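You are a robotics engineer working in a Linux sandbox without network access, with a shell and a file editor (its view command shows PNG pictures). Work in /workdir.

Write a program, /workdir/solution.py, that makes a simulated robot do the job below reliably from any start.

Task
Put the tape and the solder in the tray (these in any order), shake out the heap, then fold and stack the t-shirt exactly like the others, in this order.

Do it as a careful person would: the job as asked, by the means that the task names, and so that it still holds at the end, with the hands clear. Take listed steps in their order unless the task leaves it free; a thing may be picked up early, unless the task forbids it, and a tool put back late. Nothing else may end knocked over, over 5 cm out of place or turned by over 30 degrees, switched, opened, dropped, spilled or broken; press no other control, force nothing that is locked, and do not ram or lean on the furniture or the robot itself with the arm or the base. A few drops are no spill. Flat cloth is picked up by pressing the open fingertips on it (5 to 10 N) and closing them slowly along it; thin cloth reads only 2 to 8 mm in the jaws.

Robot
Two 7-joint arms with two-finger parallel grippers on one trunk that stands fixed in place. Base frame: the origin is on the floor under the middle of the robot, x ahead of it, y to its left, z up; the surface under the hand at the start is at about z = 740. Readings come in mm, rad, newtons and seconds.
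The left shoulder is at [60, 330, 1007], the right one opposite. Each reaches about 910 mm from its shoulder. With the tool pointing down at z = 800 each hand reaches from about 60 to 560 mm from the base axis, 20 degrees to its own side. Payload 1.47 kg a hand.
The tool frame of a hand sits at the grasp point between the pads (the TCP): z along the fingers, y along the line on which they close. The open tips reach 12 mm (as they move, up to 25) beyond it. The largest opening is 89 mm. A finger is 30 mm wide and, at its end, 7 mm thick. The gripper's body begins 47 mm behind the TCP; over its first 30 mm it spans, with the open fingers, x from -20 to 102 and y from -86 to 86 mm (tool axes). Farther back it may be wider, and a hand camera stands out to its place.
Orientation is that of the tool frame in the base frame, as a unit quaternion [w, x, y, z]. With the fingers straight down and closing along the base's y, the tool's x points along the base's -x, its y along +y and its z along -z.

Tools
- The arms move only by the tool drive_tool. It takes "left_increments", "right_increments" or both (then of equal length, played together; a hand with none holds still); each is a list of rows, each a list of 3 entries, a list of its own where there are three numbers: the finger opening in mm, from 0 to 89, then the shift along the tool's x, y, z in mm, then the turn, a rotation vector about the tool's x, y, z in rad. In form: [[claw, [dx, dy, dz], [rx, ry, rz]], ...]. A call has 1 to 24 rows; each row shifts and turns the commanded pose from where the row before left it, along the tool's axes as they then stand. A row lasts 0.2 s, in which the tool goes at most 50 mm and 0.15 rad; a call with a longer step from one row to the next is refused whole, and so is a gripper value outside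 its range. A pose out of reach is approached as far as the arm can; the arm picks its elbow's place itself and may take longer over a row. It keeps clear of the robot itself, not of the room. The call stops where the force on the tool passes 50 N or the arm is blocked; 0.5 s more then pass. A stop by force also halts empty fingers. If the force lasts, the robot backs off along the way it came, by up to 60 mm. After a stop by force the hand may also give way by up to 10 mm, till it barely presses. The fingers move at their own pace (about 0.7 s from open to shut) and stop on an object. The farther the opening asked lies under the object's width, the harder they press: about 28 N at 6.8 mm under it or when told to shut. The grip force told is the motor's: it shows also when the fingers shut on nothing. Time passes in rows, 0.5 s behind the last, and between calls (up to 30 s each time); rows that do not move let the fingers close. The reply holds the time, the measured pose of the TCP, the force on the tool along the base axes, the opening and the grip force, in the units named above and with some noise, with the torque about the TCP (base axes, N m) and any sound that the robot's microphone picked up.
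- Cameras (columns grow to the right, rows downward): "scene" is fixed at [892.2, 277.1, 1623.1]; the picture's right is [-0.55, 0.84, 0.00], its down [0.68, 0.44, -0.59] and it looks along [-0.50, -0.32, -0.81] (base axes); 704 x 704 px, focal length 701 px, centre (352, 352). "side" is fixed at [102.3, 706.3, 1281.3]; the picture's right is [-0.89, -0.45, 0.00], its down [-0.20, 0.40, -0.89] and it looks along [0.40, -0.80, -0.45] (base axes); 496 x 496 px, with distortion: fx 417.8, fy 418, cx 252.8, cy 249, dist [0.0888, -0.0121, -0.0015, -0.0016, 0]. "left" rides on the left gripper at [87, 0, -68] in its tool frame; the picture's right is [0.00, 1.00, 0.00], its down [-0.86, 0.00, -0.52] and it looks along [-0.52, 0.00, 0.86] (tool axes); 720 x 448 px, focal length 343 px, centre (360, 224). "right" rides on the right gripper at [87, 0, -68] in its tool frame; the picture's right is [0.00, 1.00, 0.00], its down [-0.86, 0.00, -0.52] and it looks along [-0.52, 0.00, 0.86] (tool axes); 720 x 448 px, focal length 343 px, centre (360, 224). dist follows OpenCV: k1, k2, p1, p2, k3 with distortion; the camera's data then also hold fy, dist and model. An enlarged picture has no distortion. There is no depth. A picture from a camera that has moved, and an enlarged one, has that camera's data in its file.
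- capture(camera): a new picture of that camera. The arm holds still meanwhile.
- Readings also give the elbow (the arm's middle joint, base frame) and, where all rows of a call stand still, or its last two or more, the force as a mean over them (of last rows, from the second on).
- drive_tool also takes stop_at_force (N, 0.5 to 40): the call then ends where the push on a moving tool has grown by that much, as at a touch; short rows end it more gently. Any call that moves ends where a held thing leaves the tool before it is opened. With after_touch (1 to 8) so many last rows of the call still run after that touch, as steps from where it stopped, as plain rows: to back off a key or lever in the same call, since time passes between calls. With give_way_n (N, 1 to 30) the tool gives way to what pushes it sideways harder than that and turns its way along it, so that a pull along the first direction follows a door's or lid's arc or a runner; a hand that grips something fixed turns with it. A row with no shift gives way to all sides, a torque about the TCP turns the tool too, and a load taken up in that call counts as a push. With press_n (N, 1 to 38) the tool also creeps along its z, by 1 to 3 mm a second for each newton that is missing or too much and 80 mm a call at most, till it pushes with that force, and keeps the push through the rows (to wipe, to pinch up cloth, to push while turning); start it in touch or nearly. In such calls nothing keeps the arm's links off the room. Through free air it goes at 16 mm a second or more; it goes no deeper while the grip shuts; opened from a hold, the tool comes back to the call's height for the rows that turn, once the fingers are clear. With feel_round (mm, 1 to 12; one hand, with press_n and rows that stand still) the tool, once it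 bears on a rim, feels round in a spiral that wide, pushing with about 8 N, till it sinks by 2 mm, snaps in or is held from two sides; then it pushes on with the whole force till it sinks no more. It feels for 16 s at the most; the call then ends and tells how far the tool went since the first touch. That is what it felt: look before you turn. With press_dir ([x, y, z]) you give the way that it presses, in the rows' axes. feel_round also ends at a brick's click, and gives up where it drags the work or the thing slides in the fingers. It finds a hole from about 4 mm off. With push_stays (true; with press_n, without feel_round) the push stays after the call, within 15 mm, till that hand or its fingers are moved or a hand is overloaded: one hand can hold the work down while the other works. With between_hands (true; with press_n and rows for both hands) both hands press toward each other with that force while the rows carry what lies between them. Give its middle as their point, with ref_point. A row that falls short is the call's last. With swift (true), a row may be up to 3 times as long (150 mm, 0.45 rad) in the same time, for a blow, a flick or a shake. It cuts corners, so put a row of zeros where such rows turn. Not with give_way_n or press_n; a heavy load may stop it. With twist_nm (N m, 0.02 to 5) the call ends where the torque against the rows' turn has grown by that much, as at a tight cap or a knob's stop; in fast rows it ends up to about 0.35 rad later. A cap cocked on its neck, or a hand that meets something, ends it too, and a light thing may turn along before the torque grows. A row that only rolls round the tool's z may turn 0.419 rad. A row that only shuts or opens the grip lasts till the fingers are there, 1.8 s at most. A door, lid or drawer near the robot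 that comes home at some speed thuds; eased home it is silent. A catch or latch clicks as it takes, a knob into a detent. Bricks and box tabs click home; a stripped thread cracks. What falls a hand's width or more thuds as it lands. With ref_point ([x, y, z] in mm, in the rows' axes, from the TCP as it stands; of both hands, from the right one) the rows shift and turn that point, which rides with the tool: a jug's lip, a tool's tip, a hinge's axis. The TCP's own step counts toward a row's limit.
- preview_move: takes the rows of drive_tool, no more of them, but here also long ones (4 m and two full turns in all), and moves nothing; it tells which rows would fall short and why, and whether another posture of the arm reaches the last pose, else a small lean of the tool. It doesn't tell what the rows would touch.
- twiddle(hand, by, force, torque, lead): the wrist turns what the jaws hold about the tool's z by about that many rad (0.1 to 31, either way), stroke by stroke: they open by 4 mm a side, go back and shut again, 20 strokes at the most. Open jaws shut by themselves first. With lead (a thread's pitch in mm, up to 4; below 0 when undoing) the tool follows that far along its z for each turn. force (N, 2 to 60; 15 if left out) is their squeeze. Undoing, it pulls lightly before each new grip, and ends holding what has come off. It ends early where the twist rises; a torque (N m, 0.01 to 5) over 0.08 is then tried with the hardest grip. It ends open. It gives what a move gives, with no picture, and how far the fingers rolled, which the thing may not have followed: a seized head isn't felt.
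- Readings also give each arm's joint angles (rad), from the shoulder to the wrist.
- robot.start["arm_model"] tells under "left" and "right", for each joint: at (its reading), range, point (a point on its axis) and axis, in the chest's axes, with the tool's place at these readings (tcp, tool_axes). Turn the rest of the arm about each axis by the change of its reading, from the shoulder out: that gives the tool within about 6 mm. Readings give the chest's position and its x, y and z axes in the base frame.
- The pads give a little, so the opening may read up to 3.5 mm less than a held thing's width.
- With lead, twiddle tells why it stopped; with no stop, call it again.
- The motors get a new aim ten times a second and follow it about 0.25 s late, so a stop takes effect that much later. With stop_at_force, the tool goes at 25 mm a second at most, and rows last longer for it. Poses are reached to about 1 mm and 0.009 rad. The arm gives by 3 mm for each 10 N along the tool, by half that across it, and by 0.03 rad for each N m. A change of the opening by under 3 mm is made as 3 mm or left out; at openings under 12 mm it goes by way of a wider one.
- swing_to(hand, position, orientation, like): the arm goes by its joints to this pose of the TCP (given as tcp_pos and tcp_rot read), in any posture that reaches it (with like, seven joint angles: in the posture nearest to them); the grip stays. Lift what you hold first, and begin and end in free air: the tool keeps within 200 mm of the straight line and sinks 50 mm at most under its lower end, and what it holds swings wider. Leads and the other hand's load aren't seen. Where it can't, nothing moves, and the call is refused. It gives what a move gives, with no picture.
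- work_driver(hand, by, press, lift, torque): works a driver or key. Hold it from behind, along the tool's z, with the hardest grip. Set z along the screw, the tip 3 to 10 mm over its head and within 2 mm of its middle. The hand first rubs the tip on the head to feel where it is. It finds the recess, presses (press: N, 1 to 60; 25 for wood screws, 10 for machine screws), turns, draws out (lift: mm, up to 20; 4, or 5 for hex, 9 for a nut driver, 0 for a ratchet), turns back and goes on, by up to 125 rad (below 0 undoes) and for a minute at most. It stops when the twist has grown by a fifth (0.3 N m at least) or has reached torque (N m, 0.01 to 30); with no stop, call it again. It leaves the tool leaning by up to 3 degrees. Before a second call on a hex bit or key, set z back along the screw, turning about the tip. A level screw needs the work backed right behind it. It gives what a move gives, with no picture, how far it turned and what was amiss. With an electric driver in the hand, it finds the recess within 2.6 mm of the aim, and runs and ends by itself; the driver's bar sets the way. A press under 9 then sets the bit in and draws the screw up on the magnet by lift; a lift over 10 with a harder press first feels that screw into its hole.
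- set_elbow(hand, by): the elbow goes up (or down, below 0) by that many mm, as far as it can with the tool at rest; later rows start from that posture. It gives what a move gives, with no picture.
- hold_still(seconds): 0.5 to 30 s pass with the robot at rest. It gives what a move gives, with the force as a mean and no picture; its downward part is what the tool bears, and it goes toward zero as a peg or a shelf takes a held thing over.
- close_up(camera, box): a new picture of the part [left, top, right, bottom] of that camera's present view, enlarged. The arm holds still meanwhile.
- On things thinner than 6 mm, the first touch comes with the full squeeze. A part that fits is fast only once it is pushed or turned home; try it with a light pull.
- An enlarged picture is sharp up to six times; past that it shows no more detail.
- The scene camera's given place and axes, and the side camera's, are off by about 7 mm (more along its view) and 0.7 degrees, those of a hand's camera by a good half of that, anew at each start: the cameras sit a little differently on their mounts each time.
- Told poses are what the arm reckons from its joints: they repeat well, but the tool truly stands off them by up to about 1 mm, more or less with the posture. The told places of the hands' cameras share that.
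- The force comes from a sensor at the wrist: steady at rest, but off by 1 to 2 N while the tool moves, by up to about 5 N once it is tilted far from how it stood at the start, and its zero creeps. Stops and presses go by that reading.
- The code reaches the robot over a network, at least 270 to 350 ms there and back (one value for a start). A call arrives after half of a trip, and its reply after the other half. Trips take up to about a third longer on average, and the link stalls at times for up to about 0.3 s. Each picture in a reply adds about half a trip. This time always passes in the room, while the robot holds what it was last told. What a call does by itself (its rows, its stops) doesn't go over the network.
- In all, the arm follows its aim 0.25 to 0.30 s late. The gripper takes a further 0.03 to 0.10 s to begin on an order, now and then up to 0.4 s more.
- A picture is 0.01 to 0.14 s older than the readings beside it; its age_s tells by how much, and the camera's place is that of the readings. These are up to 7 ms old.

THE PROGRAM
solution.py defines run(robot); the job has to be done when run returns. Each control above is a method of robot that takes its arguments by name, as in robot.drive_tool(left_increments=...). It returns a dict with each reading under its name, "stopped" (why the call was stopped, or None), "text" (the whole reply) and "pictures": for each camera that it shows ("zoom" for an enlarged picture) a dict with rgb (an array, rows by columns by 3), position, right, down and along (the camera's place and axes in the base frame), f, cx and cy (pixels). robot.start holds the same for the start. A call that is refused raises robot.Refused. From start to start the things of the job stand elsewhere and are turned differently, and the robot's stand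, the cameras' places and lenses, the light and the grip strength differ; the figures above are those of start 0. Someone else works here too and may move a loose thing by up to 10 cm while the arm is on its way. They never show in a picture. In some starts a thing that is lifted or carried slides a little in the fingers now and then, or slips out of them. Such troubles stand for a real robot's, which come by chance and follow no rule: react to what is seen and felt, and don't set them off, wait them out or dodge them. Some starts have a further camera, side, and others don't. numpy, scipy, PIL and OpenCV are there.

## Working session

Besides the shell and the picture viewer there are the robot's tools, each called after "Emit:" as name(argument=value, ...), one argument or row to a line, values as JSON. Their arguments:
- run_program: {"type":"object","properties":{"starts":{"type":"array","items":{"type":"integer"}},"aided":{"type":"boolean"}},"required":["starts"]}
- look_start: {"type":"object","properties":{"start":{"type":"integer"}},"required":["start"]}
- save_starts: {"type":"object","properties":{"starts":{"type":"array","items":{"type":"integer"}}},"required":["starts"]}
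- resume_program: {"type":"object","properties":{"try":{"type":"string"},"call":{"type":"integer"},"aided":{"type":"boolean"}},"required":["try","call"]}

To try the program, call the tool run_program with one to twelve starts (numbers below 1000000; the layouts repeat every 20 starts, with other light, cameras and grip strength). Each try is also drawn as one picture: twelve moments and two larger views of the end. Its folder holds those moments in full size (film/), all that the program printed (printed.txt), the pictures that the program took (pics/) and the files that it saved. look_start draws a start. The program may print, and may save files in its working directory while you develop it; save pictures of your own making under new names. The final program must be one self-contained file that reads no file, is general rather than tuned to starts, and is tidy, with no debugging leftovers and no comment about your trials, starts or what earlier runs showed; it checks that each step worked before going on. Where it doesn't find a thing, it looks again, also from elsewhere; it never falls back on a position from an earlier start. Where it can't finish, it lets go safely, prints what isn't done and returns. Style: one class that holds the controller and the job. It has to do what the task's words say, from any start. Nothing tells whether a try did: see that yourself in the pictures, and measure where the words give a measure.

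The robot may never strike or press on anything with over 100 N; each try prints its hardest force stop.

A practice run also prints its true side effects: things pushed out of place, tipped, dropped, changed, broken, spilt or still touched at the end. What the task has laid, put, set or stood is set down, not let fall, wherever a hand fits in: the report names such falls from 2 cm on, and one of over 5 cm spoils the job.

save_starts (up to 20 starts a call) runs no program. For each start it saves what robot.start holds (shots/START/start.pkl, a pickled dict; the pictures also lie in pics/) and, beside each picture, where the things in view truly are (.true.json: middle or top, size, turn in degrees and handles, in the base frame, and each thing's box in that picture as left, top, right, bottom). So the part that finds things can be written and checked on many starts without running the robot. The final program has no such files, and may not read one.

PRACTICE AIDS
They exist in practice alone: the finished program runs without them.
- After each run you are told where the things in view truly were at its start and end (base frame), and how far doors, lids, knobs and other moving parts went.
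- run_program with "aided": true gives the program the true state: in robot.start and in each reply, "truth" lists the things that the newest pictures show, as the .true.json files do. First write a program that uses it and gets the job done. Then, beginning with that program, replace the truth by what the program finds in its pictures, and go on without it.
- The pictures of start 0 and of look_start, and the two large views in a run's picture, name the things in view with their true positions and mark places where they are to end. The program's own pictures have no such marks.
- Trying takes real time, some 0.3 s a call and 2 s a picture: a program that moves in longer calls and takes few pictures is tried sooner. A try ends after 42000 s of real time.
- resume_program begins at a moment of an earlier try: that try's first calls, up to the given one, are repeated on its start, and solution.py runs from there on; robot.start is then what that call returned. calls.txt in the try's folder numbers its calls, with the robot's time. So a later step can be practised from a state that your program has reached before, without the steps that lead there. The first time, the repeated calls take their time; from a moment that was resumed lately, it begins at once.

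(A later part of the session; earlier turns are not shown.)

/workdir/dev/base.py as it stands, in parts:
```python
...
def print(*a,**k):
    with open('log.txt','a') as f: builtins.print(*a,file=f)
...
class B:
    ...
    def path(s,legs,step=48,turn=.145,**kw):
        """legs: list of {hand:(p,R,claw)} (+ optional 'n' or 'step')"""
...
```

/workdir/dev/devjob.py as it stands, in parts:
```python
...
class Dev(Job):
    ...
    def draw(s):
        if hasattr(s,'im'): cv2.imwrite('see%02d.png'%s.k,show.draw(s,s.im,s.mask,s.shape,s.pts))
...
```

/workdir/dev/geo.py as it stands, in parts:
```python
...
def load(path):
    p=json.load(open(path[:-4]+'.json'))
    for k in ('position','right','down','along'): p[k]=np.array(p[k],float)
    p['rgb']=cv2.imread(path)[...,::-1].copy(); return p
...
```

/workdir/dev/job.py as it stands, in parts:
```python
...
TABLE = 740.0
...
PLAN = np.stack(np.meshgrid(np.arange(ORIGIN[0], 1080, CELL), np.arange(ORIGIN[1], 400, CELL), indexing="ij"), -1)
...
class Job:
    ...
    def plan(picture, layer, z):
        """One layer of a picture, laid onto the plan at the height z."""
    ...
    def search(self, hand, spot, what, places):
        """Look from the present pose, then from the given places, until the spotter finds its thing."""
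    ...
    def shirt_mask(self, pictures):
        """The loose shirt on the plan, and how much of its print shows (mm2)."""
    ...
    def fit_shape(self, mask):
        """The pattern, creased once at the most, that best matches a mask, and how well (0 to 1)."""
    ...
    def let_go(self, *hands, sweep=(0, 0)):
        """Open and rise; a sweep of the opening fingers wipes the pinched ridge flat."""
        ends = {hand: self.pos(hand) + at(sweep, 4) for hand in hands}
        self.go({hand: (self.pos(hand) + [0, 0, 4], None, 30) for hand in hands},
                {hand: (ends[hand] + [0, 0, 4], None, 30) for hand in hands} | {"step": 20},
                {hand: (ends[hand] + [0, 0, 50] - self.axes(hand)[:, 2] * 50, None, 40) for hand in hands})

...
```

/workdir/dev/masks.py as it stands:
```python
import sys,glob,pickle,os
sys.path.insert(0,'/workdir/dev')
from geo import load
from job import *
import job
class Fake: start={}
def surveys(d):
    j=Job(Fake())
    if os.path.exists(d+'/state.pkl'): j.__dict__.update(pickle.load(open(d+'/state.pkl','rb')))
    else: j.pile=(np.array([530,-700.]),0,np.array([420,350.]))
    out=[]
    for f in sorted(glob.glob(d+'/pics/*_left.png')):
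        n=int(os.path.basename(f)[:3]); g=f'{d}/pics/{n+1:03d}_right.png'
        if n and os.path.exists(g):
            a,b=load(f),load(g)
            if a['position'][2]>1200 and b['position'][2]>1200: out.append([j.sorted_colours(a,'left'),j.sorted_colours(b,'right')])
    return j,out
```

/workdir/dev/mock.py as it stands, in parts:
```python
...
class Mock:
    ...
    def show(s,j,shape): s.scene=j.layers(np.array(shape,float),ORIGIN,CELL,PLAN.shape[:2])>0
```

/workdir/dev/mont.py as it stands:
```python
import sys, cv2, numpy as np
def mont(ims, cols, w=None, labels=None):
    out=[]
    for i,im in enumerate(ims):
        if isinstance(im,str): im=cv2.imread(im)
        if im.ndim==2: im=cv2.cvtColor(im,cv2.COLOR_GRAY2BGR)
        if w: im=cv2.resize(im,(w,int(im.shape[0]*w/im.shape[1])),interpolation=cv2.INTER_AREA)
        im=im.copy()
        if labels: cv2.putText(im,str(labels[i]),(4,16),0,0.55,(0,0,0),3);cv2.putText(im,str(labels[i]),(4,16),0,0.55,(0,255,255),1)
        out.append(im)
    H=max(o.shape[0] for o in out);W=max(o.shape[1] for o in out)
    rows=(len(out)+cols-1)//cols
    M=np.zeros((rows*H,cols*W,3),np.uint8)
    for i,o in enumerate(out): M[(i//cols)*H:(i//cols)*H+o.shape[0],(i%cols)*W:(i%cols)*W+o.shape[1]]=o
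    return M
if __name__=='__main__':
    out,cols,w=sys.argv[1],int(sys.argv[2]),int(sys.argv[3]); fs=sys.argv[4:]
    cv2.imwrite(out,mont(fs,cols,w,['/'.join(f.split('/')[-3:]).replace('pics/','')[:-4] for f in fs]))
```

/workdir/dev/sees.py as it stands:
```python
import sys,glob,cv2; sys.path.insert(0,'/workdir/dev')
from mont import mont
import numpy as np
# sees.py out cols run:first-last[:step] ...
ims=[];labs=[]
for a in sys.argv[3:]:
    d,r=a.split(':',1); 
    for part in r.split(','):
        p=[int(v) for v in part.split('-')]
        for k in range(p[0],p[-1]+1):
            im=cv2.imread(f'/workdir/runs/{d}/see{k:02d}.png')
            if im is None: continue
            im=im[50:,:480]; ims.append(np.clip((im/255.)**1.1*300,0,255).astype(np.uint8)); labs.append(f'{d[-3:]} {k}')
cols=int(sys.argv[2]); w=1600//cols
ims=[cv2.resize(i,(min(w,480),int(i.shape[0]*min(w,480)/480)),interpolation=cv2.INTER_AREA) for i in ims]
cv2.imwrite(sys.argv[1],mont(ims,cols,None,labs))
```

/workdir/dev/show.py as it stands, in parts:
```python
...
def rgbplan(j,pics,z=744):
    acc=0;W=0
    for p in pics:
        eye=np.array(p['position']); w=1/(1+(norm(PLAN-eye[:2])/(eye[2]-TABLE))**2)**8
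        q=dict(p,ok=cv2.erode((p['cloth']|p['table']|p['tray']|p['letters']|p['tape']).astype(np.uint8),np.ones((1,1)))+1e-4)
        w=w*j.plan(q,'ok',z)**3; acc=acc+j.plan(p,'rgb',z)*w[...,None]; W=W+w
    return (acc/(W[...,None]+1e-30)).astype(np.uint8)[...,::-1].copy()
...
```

```bash
cd /workdir; cat > dev/brief.sh <<'EOF'
cd /workdir; for d in runs/$1_*; do echo "== $d"; grep -h "^start\|^end\|mask\|fit\|##\|flat\|taut \|edge\|pile \[\|change_hands/let\|lay_out/let\|drape/let" $d/log.txt | sed -e 's/^[0-9]* \([a-z_]*\)\/let_go.* c\([0-9]*\)\..*/>\1@\2/' -e 's/\(taut [0-9]*\)\..*/\1/' -e 's/ letters \([0-9]*\)\.0/ L\1/' -e 's/ area / /' | cut -c1-${2:-90} | tr '\n' ';' | sed 's/   */ /g; s/, /,/g'; echo; done
EOF
bash dev/brief.sh 032; python3 dev/sees.py view/a.png 6 032_start10:1-12 032_start15:1-12 2>/dev/null
```

```text
== runs/032_start1
start 09:28:04;## solder: it is no longer there;## solder: it is no longer there;## solder: it is no longer there;## solder: it is no longer there;## solder: it is no longer there;## Not done: the solder is not in the tray;end 09:29:58;
== runs/032_start10
start 09:28:04; pile [506,-709] 0.0 [360,282] [([510,-705,769],None)]; mask 1 47132 L312; fit [665,-113,82,0,0] 0.28; mask 2 88160 L1724; taut 773; mask 3 215684 L0; fit [727,-136,130,229,80] 0.949; taut 677;>lay_out@215; mask 4 260728 L0; taut 466;>drape@243; mask 5 315700 L0; flat [552.6,-20.7,91.1,0.0,900.0]; mask 6 233160 L0; edge 1 [115,126,130]; mask 7 163252 L0; edge -1 [126,136,139]; mask 8 76580 L0; pile [506,-710] 0.8 [358,284] [([510,-705,769],None)]; pile [481,-366] 0.4 [358,282] [([484,-362,769],None)]; mask 9 76576 L0;## overhang [-5.96996627 2.19392217 20.65614609 9.357982 ]; pile [470,-370] -1.2 [374,291] [([484,-362,769],None)]; pile [489,-651] 0.4 [372,291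] [([505,-641,769],None)]; pile [501,-716] 0.0 [374,292] [([516,-706,769],None)];end 10:08:05;
== runs/032_start12
start 09:28:02; pile [547,-714] 2.7 [361,285] [([543,-713,769],None)]; mask 1 49276 L4; fit [720,-333,101,180,0] 0.293; mask 2 72192 L0; taut 649; mask 3 198932 L0; fit [788,-134,271,91,42] 0.899; taut 466;>drape@191; mask 4 240736 L0; fit [750,5,84,275,189] 0.924; taut 516;>drape@229; mask 5 189196 L0; fit [930,-36,281,81,1] 0.937; taut 434;>drape@264; mask 6 292272 L0; fit [631,-40,93,266,302] 0.92; taut 430;>drape@296; mask 7 254580 L0; fit [703,-38,97,266,238] 0.895; taut 435;>drape@329; mask 8 192560 L0; fit [850,-34,97,264,86] 0.896; taut 523;>drape@366; mask 9 274596 L0; fit [755,-33,260,100,190] 0.948;>change_hands@392; taut 440;>drape@419; mask 10 322276 L5352; flat [579.2,-7.1,87.6,0.0,900.0]; fit [571,-19,89,182,232] 0.956;## shaking out: the left hand cannot reach the cloth; mask 11 321928 L5280; flat [578.6,-7.4,87.6,0.0,900.0]; fit [571,-19,89,182,236] 0.958;## shaking out: the left hand cannot reach the cloth; mask 12 322140 L5344; flat [579.1,-7.6,87.6,0.0,900.0]; fit [571,-19,89,183,235] 0.957;## shaking out: the left hand cannot reach the cloth; mask 13 321912 L5296; flat [578.5,-7.7,87.7,0.0,900.0]; fit [570,-19,89,182,234] 0.958;## shaking out: the left hand cannot reach the cloth;## shirt: the shirt would not lie flat; mask 14 321856 L5328; flat [579.2,-7.3,87.6,0.0,900.0]; fit [571,-19,89,183,234] 0.957;## shaking out: the left hand cannot reach the cloth; mask 15 321804 L5284; flat [578.5,-7.7,87.8,0.0,900.0]; fit [571,-18,89,183,234] 0.956;## shaking out: the left hand cannot reach the cloth; mask 16 322036 L5336; fit [570,-19,89,182,235] 0.957;## shaking out: the left hand cannot reach the cloth; mask 17 322332 L5416; fit [571,-19,89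,182,236] 0.957;## shaking out: the left hand cannot reach the cloth; mask 18 321752 L5316; flat [578.6,-7.5,87.6,0.0,900.0]; fit [570,-19,89,182,234] 0.958;## shaking out: the left hand cannot reach the cloth; mask 19 321928 L5484; flat [579.1,-7.6,87.7,0.0,900.0]; fit [570,-19,89,182,234] 0.958;## shaking out: the left hand cannot reach the cloth; mask 20 321944 L5312; flat [578.7,-7.7,87.7,0.0,900.0]; fit [571,-19,89,182,230] 0.957;## shaking out: the left hand cannot reach the cloth; mask 21 322152 L5396; flat [579.0,-8.0,87.7,0.0,900.0]; fit [571,-19,89,183,236] 0.956;## shaking out: the left hand cannot reach the cloth; mask 22 321708 L5324; flat [578.7,-7.1,87.6,0.0,900.0]; fit [571,-17,90,183,240] 0.954;## shaking out: the left hand cannot reach the cloth;## capped;end 10:25:51;
== runs/032_start15
start 09:28:31; pile [509,-706] -5.6 [357,283] [([513,-705,769],None)]; mask 1 43496 L588; fit [683,-357,100,180,1] 0.259; mask 2 37800 L0; taut 407; mask 3 104628 L24; fit [610,-94,215,279,35] 0.557; mask 4 82300 L468; taut 728; mask 5 207372 L6508; fit [713,-91,41,315,79] 0.941;>change_hands@224; taut 630;>lay_out@245; mask 6 243764 L0; taut 444;>drape@273; mask 7 319220 L0; flat [564.4,-22.7,90.6,0.0,900.0]; mask 8 236204 L0; edge 1 [111,125,128]; mask 9 159464 L0; edge -1 [118,129,140]; mask 10 78616 L0; pile [509,-706] -5.1 [357,282] [([513,-705,769],None)]; pile [481,-364] -0.9 [356,280] [([485,-362,769],None)]; mask 11 78816 L8;## overhang [15.77393685 15.45401754 13.93431228 6.23920475]; pile [481,-365] -4.1 [394,294] [([485,-362,769],None)]; pile [493,-636] -6.6 [390,296] [([496,-634,769],None)]; pile [501,-701] -6.8 [391,296] [([503,-699,769],None)];end 10:16:52;
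== runs/032_start2
start 09:28:04; pile [548,-667] 0.0 [356,282] [([547,-666,769],None)]; mask 1 43916 L480; fit [658,-368,97,180,1] 0.261; mask 2 64496 L0; taut 606; mask 3 220764 L0; fit [695,-157,200,163,100] 0.892; mask 4 97120 L1804; taut 722; mask 5 181076 L1484; fit [789,-127,210,148,11] 0.858; mask 6 112032 L3468; taut 726; mask 7 202876 L4748; fit [766,-70,16,343,25] 0.895; mask 8 88060 L2640; taut 731; mask 9 178696 L3628; fit [775,-91,-1,-3,18] 0.899; mask 10 85896 L1856; taut 727; mask 11 162452 L3456; fit [793,-106,356,0,0] 0.844; mask 12 85664 L3264; taut 725; mask 13 173616 L3772; fit [784,-102,358,-2,8] 0.889; mask 14 82708 L1020; taut 747; mask 15 195980 L3708; fit [794,-137,142,216,-16] 0.91;>change_hands@504; taut 443;>drape@530;## capped;end 10:26:24;
== runs/032_start4
start 09:28:04; pile [501,-672] 0.5 [360,286] [([500,-671,769],None)]; mask 1 44956 L568; fit [667,-359,99,180,2] 0.268; mask 2 39064 L0; taut 402; mask 3 109368 L12; fit [609,-91,210,283,19] 0.579; mask 4 84144 L3848; taut 683; mask 5 193736 L3268; fit [789,-111,182,177,28] 0.914; mask 6 82300 L4444; taut 686; mask 7 188132 L3796; fit [783,-67,327,32,28] 0.9; mask 8 85036 L0; taut 755; mask 9 223188 L5584; fit [692,-95,45,313,92] 0.943; mask 10 77548 L0; taut 691; mask 11 145564 L0; fit [805,-113,171,180,0] 0.776; mask 12 89448 L20; taut 722; mask 13 202768 L0; fit [753,-56,330,26,45] 0.922; taut 441;>drape@439; mask 14 297064 L5480; fit [579,33,90,353,220] 0.933; mask 15 109296 L2804; taut 713; mask 16 204172 L7456; fit [741,-124,134,227,77] 0.923;## shaking out: the left hand fell short;## capped;end 10:33:04;
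== runs/032_start6
start 09:28:32;## solder: the grip is empty; pile [536,-671] 13.9 [357,282] [([537,-670,769],None)]; mask 1 46756 L408; fit [676,-108,84,0,0] 0.279; mask 2 92032 L688; taut 739; mask 3 216232 L4740; fit [723,-115,190,166,64] 0.916; mask 4 86644 L2240; taut 731; mask 5 209204 L4088; fit [716,-134,197,159,57] 0.917; taut 409;>drape@252; mask 6 248568 L0; fit [593,33,86,10,140] 0.884; mask 7 99372 L0; taut 732; mask 8 202376 L0; fit [759,-153,209,152,45] 0.916; taut 428;>drape@336; mask 9 260912 L0; fit [607,-63,94,171,156] 0.896; mask 10 77048 L0; taut 699; mask 11 187088 L0; fit [770,-110,6,353,19] 0.897; mask 12 94284 L0; taut 750; mask 13 195076 L0; fit [757,-100,5,353,17] 0.925; mask 14 82440 L0; taut 726; mask 15 182184 L0; fit [785,-110,356,1,7] 0.93; mask 16 83380 L0; taut 729;## capped;end 10:26:55;
== runs/032_start7
start 09:28:02; pile [546,-694] 6.3 [359,283] [([551,-691,769],None)]; mask 1 47828 L0; fit [695,-339,104,180,0] 0.283; mask 2 76328 L0; taut 654; mask 3 195068 L0; fit [783,-133,270,90,36] 0.876; taut 468;>drape@180; mask 4 231884 L0; fit [736,1,85,273,194] 0.883; taut 478;>drape@215; mask 5 175024 L0; fit [929,-35,281,79,4] 0.881; taut 433;>drape@249; mask 6 290744 L0; fit [617,-18,90,270,306] 0.914; taut 430;>drape@284; mask 7 256480 L0; fit [701,-24,91,270,230] 0.923; taut 437;>drape@317; mask 8 168496 L0; fit [890,-28,87,274,45] 0.875; taut 487;>drape@346; mask 9 267164 L0; fit [749,1,271,87,193] 0.925;>change_hands@375; taut 432;>drape@404; mask 10 315072 L5728; flat [565.9,-37.6,92.0,0.0,900.0]; fit [561,-47,92,183,232] 0.964; mask 11 113900 L1824; taut 742; mask 12 201580 L5176; fit [728,-146,138,223,73] 0.938; mask 13 114200 L0; taut 716; mask 14 217736 L5612; fit [682,-116,130,226,92] 0.929; mask 15 86248 L0; taut 710;## capped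;end 10:35:06;
```

View /workdir/view/a.png

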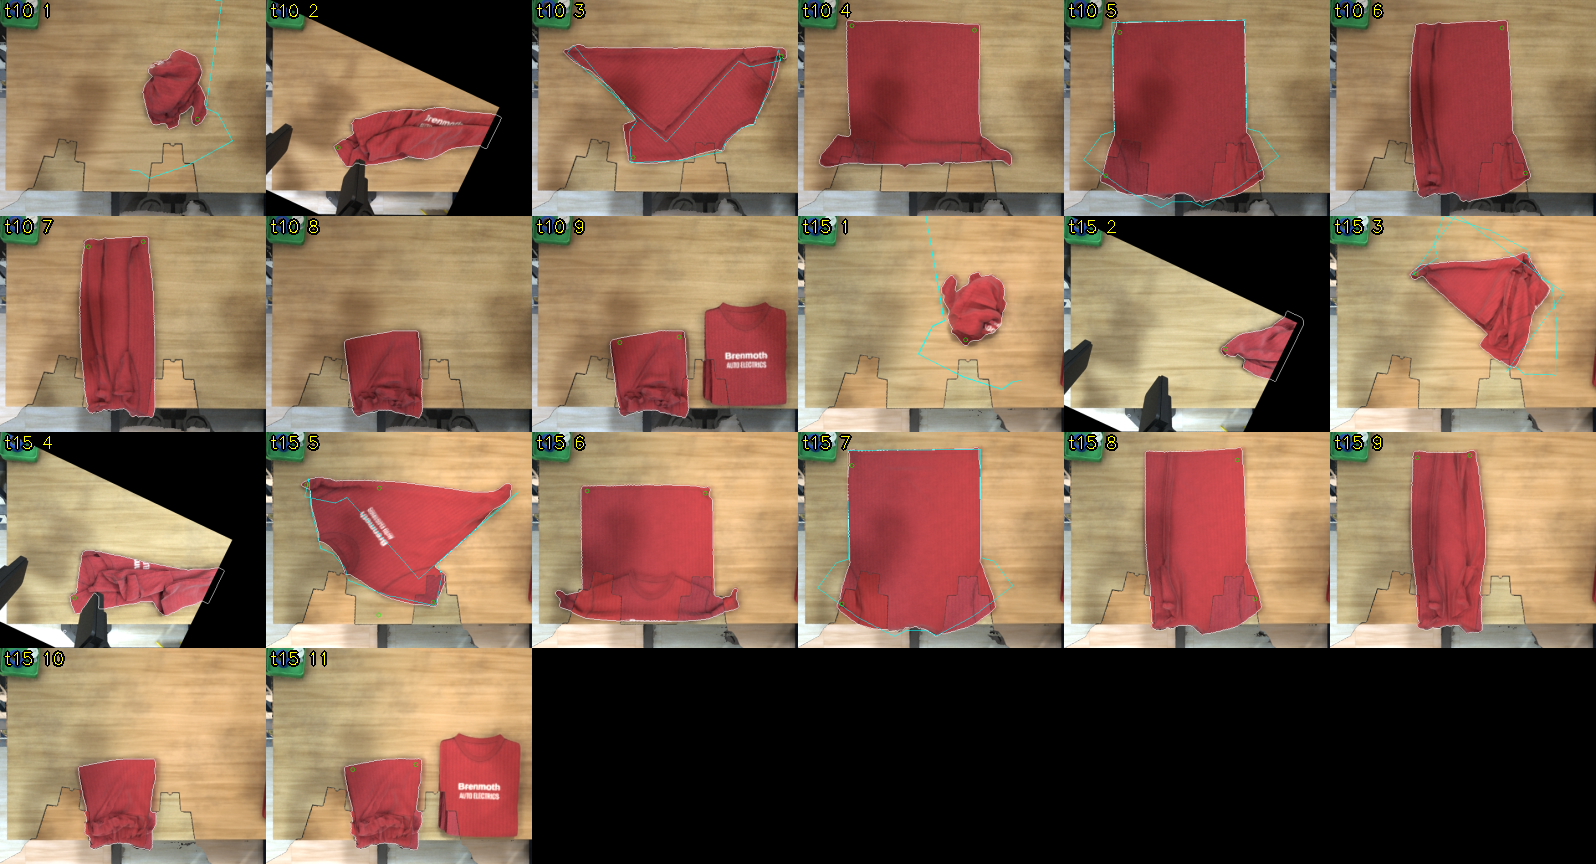

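```bash
cd /workdir; cat dev/over.py; for s in 10 15; do grep -n "capture\|   pile\|overhang" runs/032_start$s/log.txt | tail -32 | cut -c1-90 | tr '\n' ';'; echo; ls runs/032_start$s/pics | grep png | tail -18 | tr '\n' ' '; echo; done; python3 dev/sees.py view/b.png 6 032_start12:1-10 032_start7:3-15 2>/dev/null; python3 dev/sees.py view/c.png 6 032_start2:3,5,7,9,11,13,15 032_start4:5,7,9,11,13,14,16 032_start6:3,5,6,8,9,11,13,15 2>/dev/null
```

```text
"""over.py out  pile_pic shirt_pic [more pairs]: shirt picture in the pile's frame with the pile's outline"""
import sys; sys.path.insert(0,'/workdir/dev')
from show import *
def frame_view(p,c,a,z,s=0.8):
    u,v=np.meshgrid(np.arange(220,-220,-s),np.arange(250,-250,-s)); P=c+turned(np.stack([v,u],-1),a)
    ray=np.dstack([P,np.full(P.shape[:2],z)])-np.array(p['position']); d=ray@np.array(p['along'])
    mx=p['f']*(ray@np.array(p['right']))/d+p['cx']-.5; my=p['f']*(ray@np.array(p['down']))/d+p['cy']-.5
    return cv2.remap(p['rgb'],mx.astype(np.float32),my.astype(np.float32),cv2.INTER_CUBIC)[...,::-1].copy()
def pile_of(j,p,z=769):
    best=None
    for blob in j.blobs(ndimage.binary_opening(j.plan(p,'cloth',z)>.5,iterations=3),3):
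        c,s,a=cv2.minAreaRect(j.outline(blob).astype(np.float32))
        if 260<min(s)<350 and 340<max(s)<440: return np.array(c),wrap(a,90),np.array([max(s),min(s)])
def overlay(f0,f1,z=785):
    j=Job(Fake()); p0,p1=(j.sorted_colours(load(f),'right') for f in (f0,f1)); c,a,sz=pile_of(j,p0)
    im=frame_view(p1,c,a,z); im=np.clip((im/255.)**1.15*330,0,255).astype(np.uint8)
    for m,col in ((0,(255,255,0)),(15,(0,255,255)),(-25,(255,128,0))):
        h=sz/2+m; cv2.rectangle(im,(int((220-h[1])/.8),int((250-h[0])/.8)),(int((220+h[1])/.8),int((250+h[0])/.8)),col,1)
    return im,sz
if __name__=='__main__':
    ims=[];labs=[]
    for f0,f1 in zip(sys.argv[2::2],sys.argv[3::2]):
        im,sz=overlay(f0,f1); ims.append(im); labs.append(f1[5:-4]+str(np.round(sz)))
    cv2.imwrite(sys.argv[1],mont(ims,3,None,labs))
120:104 capture {'camera': 'right'} +1;132:113 capture {'camera': 'left'} +1;134:114 capture {'camera': 'right'} +1;148:124 capture {'camera': 'left'} +1;150:125 capture {'camera': 'right'} +1;164:135 capture {'camera': 'left'} +1;166:136 capture {'camera': 'right'} +1;175:142 capture {'camera': 'left'} +1;177:143 capture {'camera': 'right'} +1;180:145 capture {'camera': 'right'} +1;181:   pile [506, -710] 0.8 [358, 284] [([510, -705, 769], None)];187:151 capture {'camera': 'right'} +1;188:   pile [481, -366] 0.4 [358, 282] [([484, -362, 769], None)];191:154 capture {'camera': 'left'} +1;192:155 capture {'camera': 'right'} +1;200:161 do_shirt/overhang 4 r2288(+2) c356.6  r[436,-367,1209] w88.9 F[0,0,1] q[0.5,-0.8,-;201:162 capture {'camera': 'right'} +1;203:## overhang [-5.96996627  2.19392217 20.65614609  9.357982  ];205:164 capture {'camera': 'right'} +1;206:   pile [470, -370] -1.2 [374, 291] [([484, -362, 769], None)];211:169 capture {'camera': 'right'} +1;213: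   pile [489, -651] 0.4 [372, 291] [([505, -641, 769], None)];218:174 capture {'camera': 'right'} +1;220:   pile [501, -716] 0.0 [374, 292] [([516, -706, 769], None)];221:175 capture {'camera': 'left'} +1;223:177 capture {'camera': 'left'} +1;225:179 capture {'camera': 'left'} +1;231:185 capture {'camera': 'left'} +1;233:187 capture {'camera': 'left'} +1;239:193 capture {'camera': 'left'} +1;241:195 capture {'camera': 'left'} +1;242:196 capture {'camera': 'scene'} +1;
175_left.png 176_right.png 179_right.png 185_right.png 188_left.png 189_right.png 198_right.png 200_right.png 206_right.png 211_right.png 212_left.png 214_left.png 217_left.png 223_left.png 225_left.png 232_left.png 234_left.png 235_scene.png 
135:110 capture {'camera': 'right'} +1;147:119 capture {'camera': 'left'} +1;149:120 capture {'camera': 'right'} +1;163:130 capture {'camera': 'left'} +1;165:131 capture {'camera': 'right'} +1;180:142 capture {'camera': 'left'} +1;182:143 capture {'camera': 'right'} +1;191:149 capture {'camera': 'left'} +1;193:150 capture {'camera': 'right'} +1;196:152 capture {'camera': 'right'} +1;197:   pile [509, -706] -5.1 [357, 282] [([513, -705, 769], None)];203:158 capture {'camera': 'right'} +1;204:   pile [481, -364] -0.9 [356, 280] [([485, -362, 769], None)];208:162 capture {'camera': 'left'} +1;209:163 capture {'camera': 'right'} +1;217:169 do_shirt/overhang 4 r2786(+1) c387.8  r[436,-364,1210] w88.4 F[0,0,0] q[0.3,-0.7,-;218:170 capture {'camera': 'right'} +1;220:## overhang [15.77393685 15.45401754 13.93431228  6.23920475];222:172 capture {'camera': 'right'} +1;223:   pile [481, -365] -4.1 [394, 294] [([485, -362, 769], None)];228:177 capture {'camera': 'right'} +1;230:   pile [493, -636] -6.6 [390, 296] [([496, -634, 769], None)];235:182 capture {'camera': 'right'} +1;237: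   pile [501, -701] -6.8 [391, 296] [([503, -699, 769], None)];238:183 capture {'camera': 'left'} +1;240:185 capture {'camera': 'left'} +1;242:187 capture {'camera': 'left'} +1;248:193 capture {'camera': 'left'} +1;250:195 capture {'camera': 'left'} +1;256:201 capture {'camera': 'left'} +1;258:203 capture {'camera': 'left'} +1;259:204 capture {'camera': 'scene'} +1;
183_left.png 184_right.png 186_right.png 193_right.png 197_left.png 198_right.png 206_right.png 208_right.png 214_right.png 219_right.png 220_left.png 222_left.png 224_left.png 231_left.png 233_left.png 239_left.png 242_left.png 243_scene.png 
```

View /workdir/runs/032_start10/film.png

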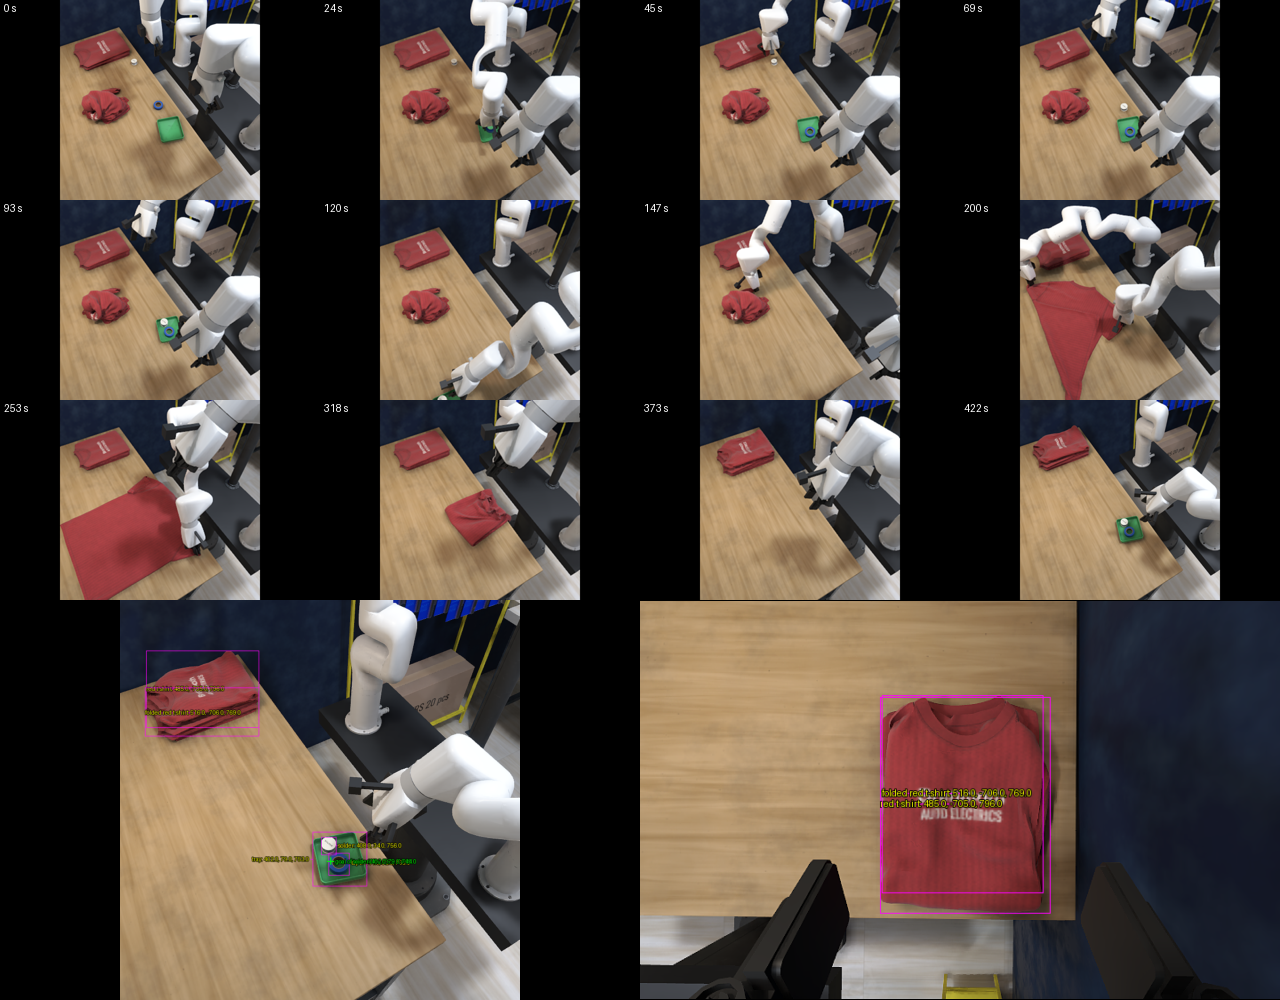

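View /workdir/view/b.png

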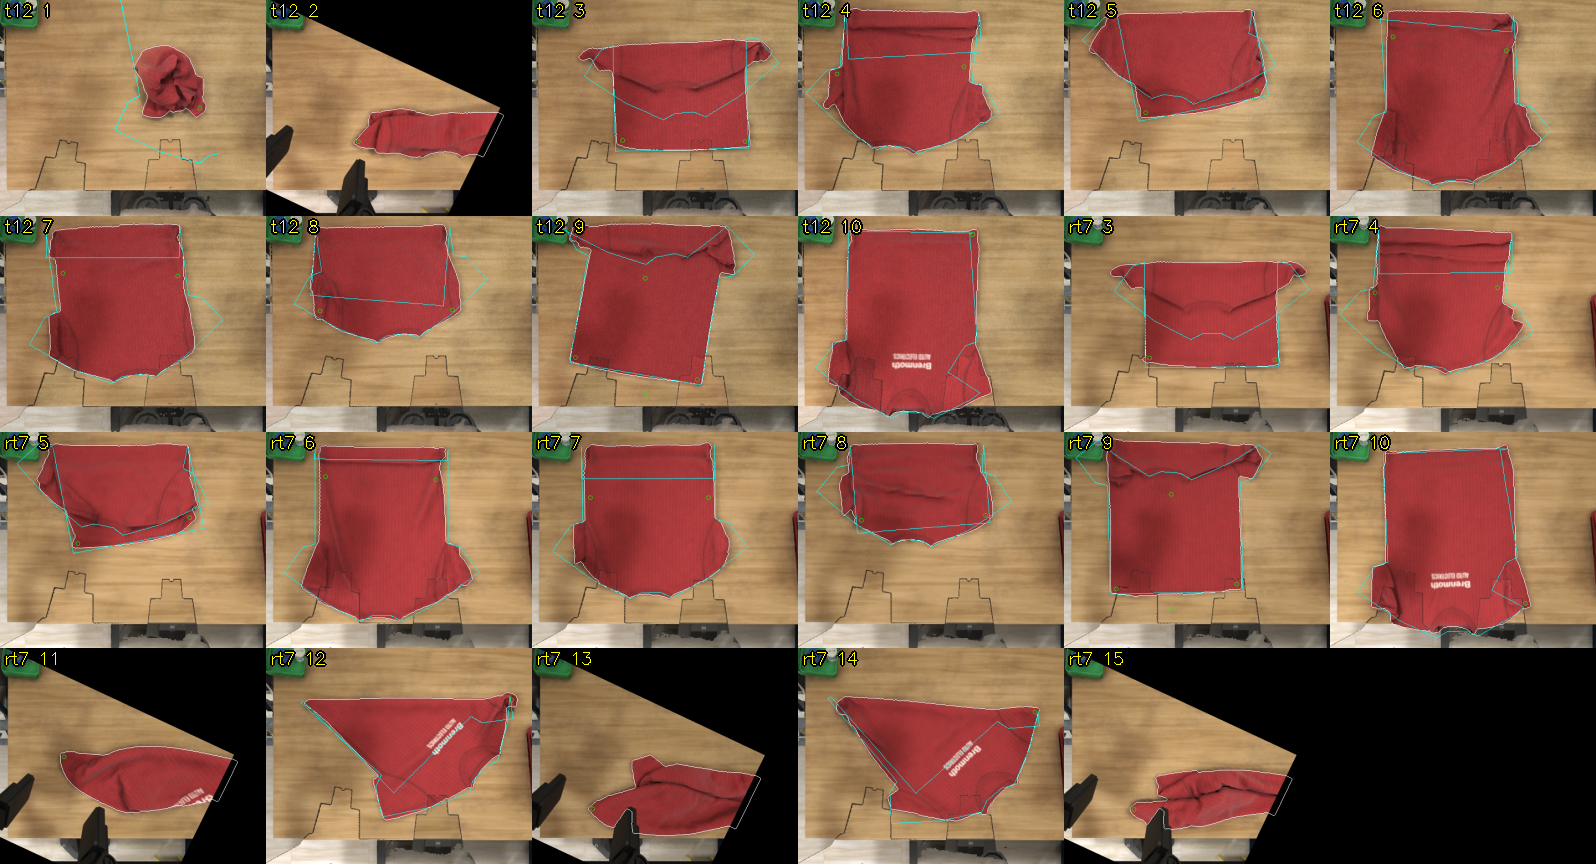

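View /workdir/view/c.png

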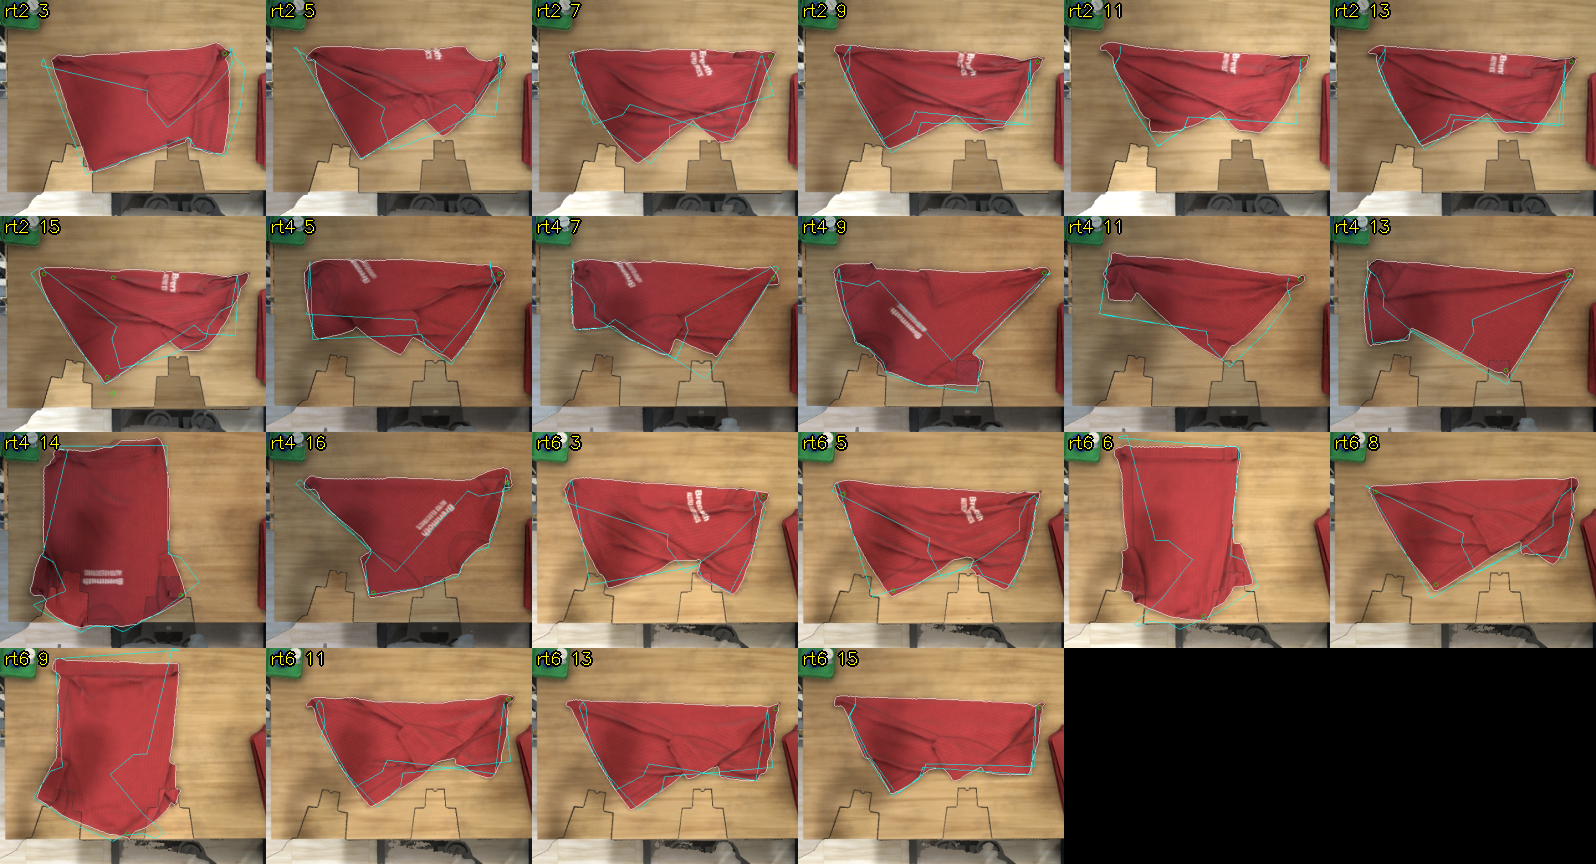

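```bash
cd /workdir; cat > dev/dataset.py <<'EOF'
"""labelled surveys: run, k, mask, letters mask, truth -> dev/data.pkl (incremental)"""
import sys,re,ast; sys.path.insert(0,'/workdir/dev')
from masks import *
import show
F='/workdir/dev/data.pkl'
def load_all(): return pickle.load(open(F,'rb')) if os.path.exists(F) else []
un=lambda m:np.unpackbits(m)[:PLAN.shape[0]*PLAN.shape[1]].reshape(PLAN.shape[:2])>0
if __name__=='__main__':
    D=load_all(); done={d['run'] for d in D}
    for run in sys.argv[1:]:
        run=run.rstrip('/').split('/')[-1]
        if run in done or not os.path.exists(f'runs/{run}/log.txt'): continue
        labs=[];truth=None;caps=[];last=''
        for l in open(f'runs/{run}/log.txt'):
            if 'own_corners' in l: truth=ast.literal_eval(l.strip())
            elif 'capture' in l: caps.append('left' if 'left' in l else 'right')
            elif re.match(r'\d+ \w+/',l):
                m=re.search(r'(shake_loose|lay_out|drape|draw_out|fold_side|fold_hem|set_down)/let_go',l)
                if m: last=m.group(1)
                if 'survey' not in l: caps=[]
            elif l.startswith('   mask'):
                if caps[-2:]==['left','right']: labs.append((int(l.split()[1]),int(l.split()[3]),truth,last)); last=''
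                caps=[]
        j,S=surveys('runs/'+run)
        if not os.path.exists(f'runs/{run}/state.pkl'): continue
        first=[l for l in open(f'runs/{run}/log.txt') if l.startswith('   pile [')]
        if first:
            n=[float(x) for x in re.findall(r'-?\d+\.?\d*',first[0])[:5]]; j.pile=(np.array(n[:2]),n[2],np.array(n[3:5]))
        print(run,len(labs),len(S))
        if len(labs)!=len(S): continue
        for (k,area,truth,last),p in zip(labs,S):
            try: m,L=j.shirt_mask(p)
            except Trouble: continue
            if abs(m.sum()*4-area)>6000: continue
            white=np.zeros(m.shape,bool)
            for q in p: white|=j.plan(q,'letters',TABLE+4)>.5
            white&=ndimage.binary_erosion(m,iterations=5)
            D.append(dict(run=run,k=k,mask=np.packbits(m),white=np.packbits(white),truth=truth,last=last,jpg=cv2.imencode('.jpg',show.rgbplan(j,p))[1]))
    pickle.dump(D,open(F,'wb')); print(len(D))
EOF
python3 dev/dataset.py runs/03* runs/01[1-3]* 2>&1 | tr '\n' ';'; grep -c own_corners runs/013_start0/log.txt; python3 - <<'EOF'
import sys; sys.path.insert(0,'/workdir/dev')
from dataset import *
from collections import Counter
print(Counter(d['last'] for d in load_all()))
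EOF
python3 dev/mont.py view/a.png 3 520 $(ls runs/032_start2/pics/*scene.png | tail -1) runs/032_start2/film/*1[01]*.png; ls runs/032_start2/film; tail -12 runs/032_start2/log.txt | cut -c1-250; grep -B4 "fell short" runs/032_start4/log.txt | cut -c1-400
```

```text
030_start2 36 36;030_start5 32 32;031_start0 7 6;031_start5 7 7;031_start8 9 9;031_start9 9 9;032_start10 8 8;032_start12 21 21;032_start15 9 9;032_start2 8 8;032_start4 9 9;032_start6 9 9;032_start7 11 11;011_start0 0 0;011_start4 0 0;011_start6 0 0;012_start0 1 1;012_start3 1 1;012_start6 1 1;012_start9 1 1;013_start0 5 5;013_start4 5 5;013_start6 5 5;013_start7 4 4;189;8
Counter({'shake_loose': 67, '': 42, 'drape': 31, 'lay_out': 21, 'draw_out': 16, 'fold_side': 8, 'set_down': 2, 'fold_hem': 2})
00_0s.png
01_28s.png
02_58s.png
03_81s.png
04_106s.png
05_137s.png
06_184s.png
07_229s.png
08_289s.png
09_363s.png
10_458s.png
11_531s.png
   pinch {'left': ([337, -7], 90, [89, 0]), 'right': ([757, -10], 90, [85, 35])} (50,)
195 pinch/pinch 10 r3304(+12) c510.9  l[340,-9,767] w3.6 F[2,0,5] q[0.7,0.3,0.1,2.4,-0.1,0.5,2.5] | r[757,-12,770] w3.6 F[-1,0,4] q[-2.6,-1.3,2.6,0.8,1.3,1.2,-1.7] 
196 drape/shake 14 r3353(+49) c515.9  l[345,176,1463] w3.1 F[-2,-3,-1] q[0.9,-0.4,-0.2,1.2,-0.2,1.7,0.6] | r[341,-215,1467] w3.1 F[0,1,-2] q[-0.9,-0.5,0.3,1.1,0.8,2.0,0.0] 
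197 tauten/tauten 16 r3374(+20) c518.2 stopped in row 7 (right hand): the force on the tool changed by as much as was a l[345,202,1463] w3.1 F[-1,-5,-1] q[0.9,-0.5,-0.2,1.2,-0.2,1.7,0.6] | r[341,-241,1466] w3.6 F[0,3,-1] q[-0.9,-0.5,0.3,1.1,0.8,2.0,-
   taut 443.12889772615824
198 shake_out/drape 24 r3440(+66) c524.5  l[588,196,1059] w3.1 F[0,-3,0] q[0.7,0.3,-0.6,1.5,0.2,1.4,0.1] | r[590,-236,1058] w3.6 F[0,3,0] q[-2.0,-0.5,1.9,1.5,0.5,1.5,-0.1] 
199 shake_out/drape 12 r3484(+44) c527.8  l[877,197,776] w3.6 F[-1,-6,1] q[0.4,1.3,-0.4,0.9,0.5,0.5,0.0] | r[877,-236,777] w3.6 F[0,4,0] q[-2.6,-1.4,2.3,0.9,1.1,0.6,-0.3] 
200 drape/let_go 4 r3498(+15) c530.3  l[848,200,872] w39.6 F[-1,-2,0] q[0.5,1.0,-0.5,1.2,0.4,0.5,0.0] | r[849,-240,874] w40.1 F[0,0,-1] q[-2.5,-1.1,2.3,1.2,1.1,0.6,-0.4] 
## capped
201 capture {'camera': 'scene'} +1
     {'top_z': 791.0, 'own_corners': [[914, -96, 742], [924, 41, 745], [377, 55, 770], [337, -88, 741]], 'lies_open': 0.66, 'neck': [275, 82, 757]}
end 10:26:24
   fit [741, -124, 134, 227, 77] 0.923
   pinch {'left': ([397, 12], 39, [42, 0]), 'right': ([795, -474], 39, [39, 20])} (44,)
189 pinch/pinch 13 r3767(+30) c510.4  l[398,11,767] w3.5 F[2,-2,6] q[0.5,0.3,0.3,2.3,-0.2,0.5,1.6] | r[796,-473,773] w2.4 F[-1,1,7] q[2.5,-1.3,-2.3,0.9,-0.6,1.0,-0.8] 
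190 take_pair/change_hands 23 r3825(+58) c515.8  l[318,153,982] w3.5 F[0,0,-1] q[0.3,-0.6,0.3,2.5,0.1,1.2,1.9] | r[687,102,1028] w2.4 F[0,0,-1] q[3.1,-1.2,-1.6,1.1,-1.5,1.2,-0.3] ['right hand out of reach, approached as far as the arm can: row 18 (row 18: joint 1 at its end (1 is at the shoulder); short by 51.0 mm and 0.087 rad)']
## shaking out: the left hand fell short
```

View /workdir/view/a.png

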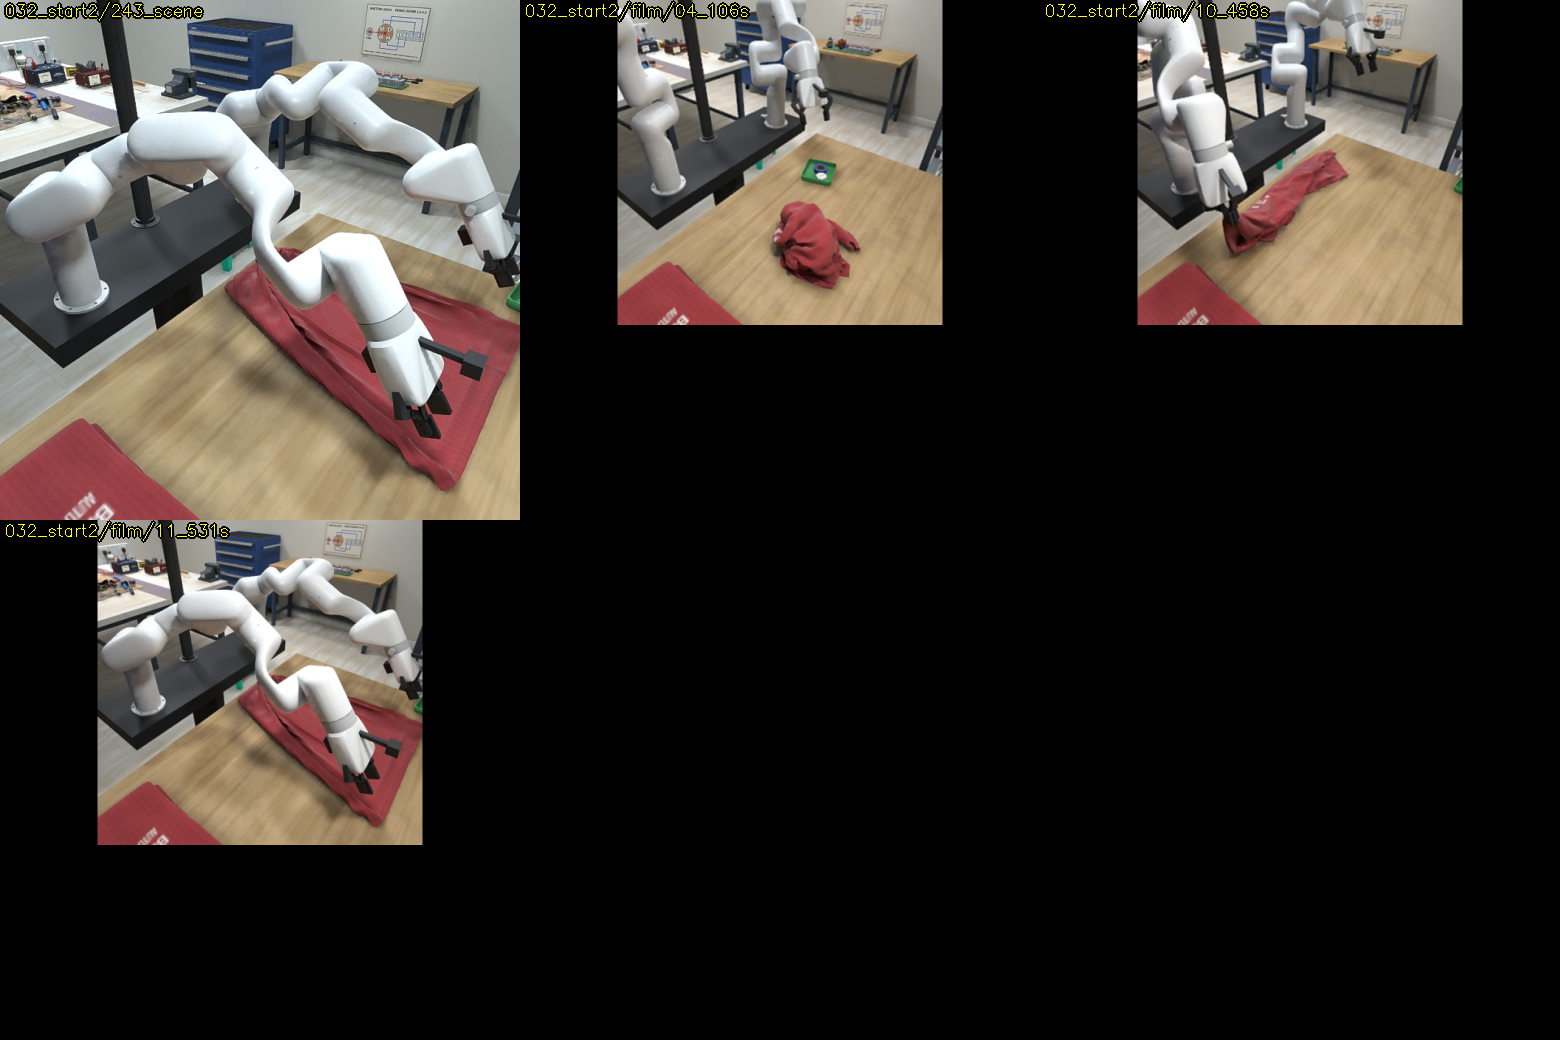

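```bash
cd /workdir; cat > dev/evalfit.py <<'EOF'
import sys; sys.path.insert(0,'/workdir/dev')
from dataset import *
from mont import mont
def picture(j,d,shape=None,pts=()):
    im=cv2.imdecode(d['jpg'],1); t=d['truth']
    if t:
        for p,c in zip(t['own_corners']+[t['neck']],[(255,0,0),(255,160,0),(0,255,255),(0,160,255),(255,255,255)]):
            cv2.circle(im,tuple(int(v) for v in show.px(np.array(p[:2],float))),5,c,-1)
    for k,p in enumerate(pts): cv2.circle(im,tuple(int(v) for v in show.px(np.array(p[:2],float))),10,(0,255,0) if k==0 else (255,0,255),2)
    return show.draw(j,im,None,shape)[110:420,20:480]
def sheet(name,ims,labs,cols=6):
    ims=[cv2.resize(np.clip((i/255.)**1.1*300,0,255).astype(np.uint8),(1620//cols,int(1620//cols*310/460)),interpolation=cv2.INTER_AREA) for i in ims]
    cv2.imwrite(name,mont(ims,cols,None,labs))
if __name__=='__main__':
    j=Job(Fake()); D=[d for d in load_all() if (d['last']=='shake_loose' or d['run']<'02') and un(d['mask']).sum()*4>90000]
    print(len(D)); ims=[];labs=[]
    for n,d in enumerate(D):
        s,q=j.fit_shape(un(d['mask'])); ims.append(picture(j,d,s)); labs.append('%d %s.%d %.2f'%(n,d['run'][1:].replace('_start','s'),d['k'],q))
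    sheet('view/a.png',ims[:42],labs[:42]); sheet('view/b.png',ims[42:],labs[42:])
EOF
time python3 dev/evalfit.py
```

```text
74
real	0m30.609s
user	0m30.674s
sys	0m0.132s
```

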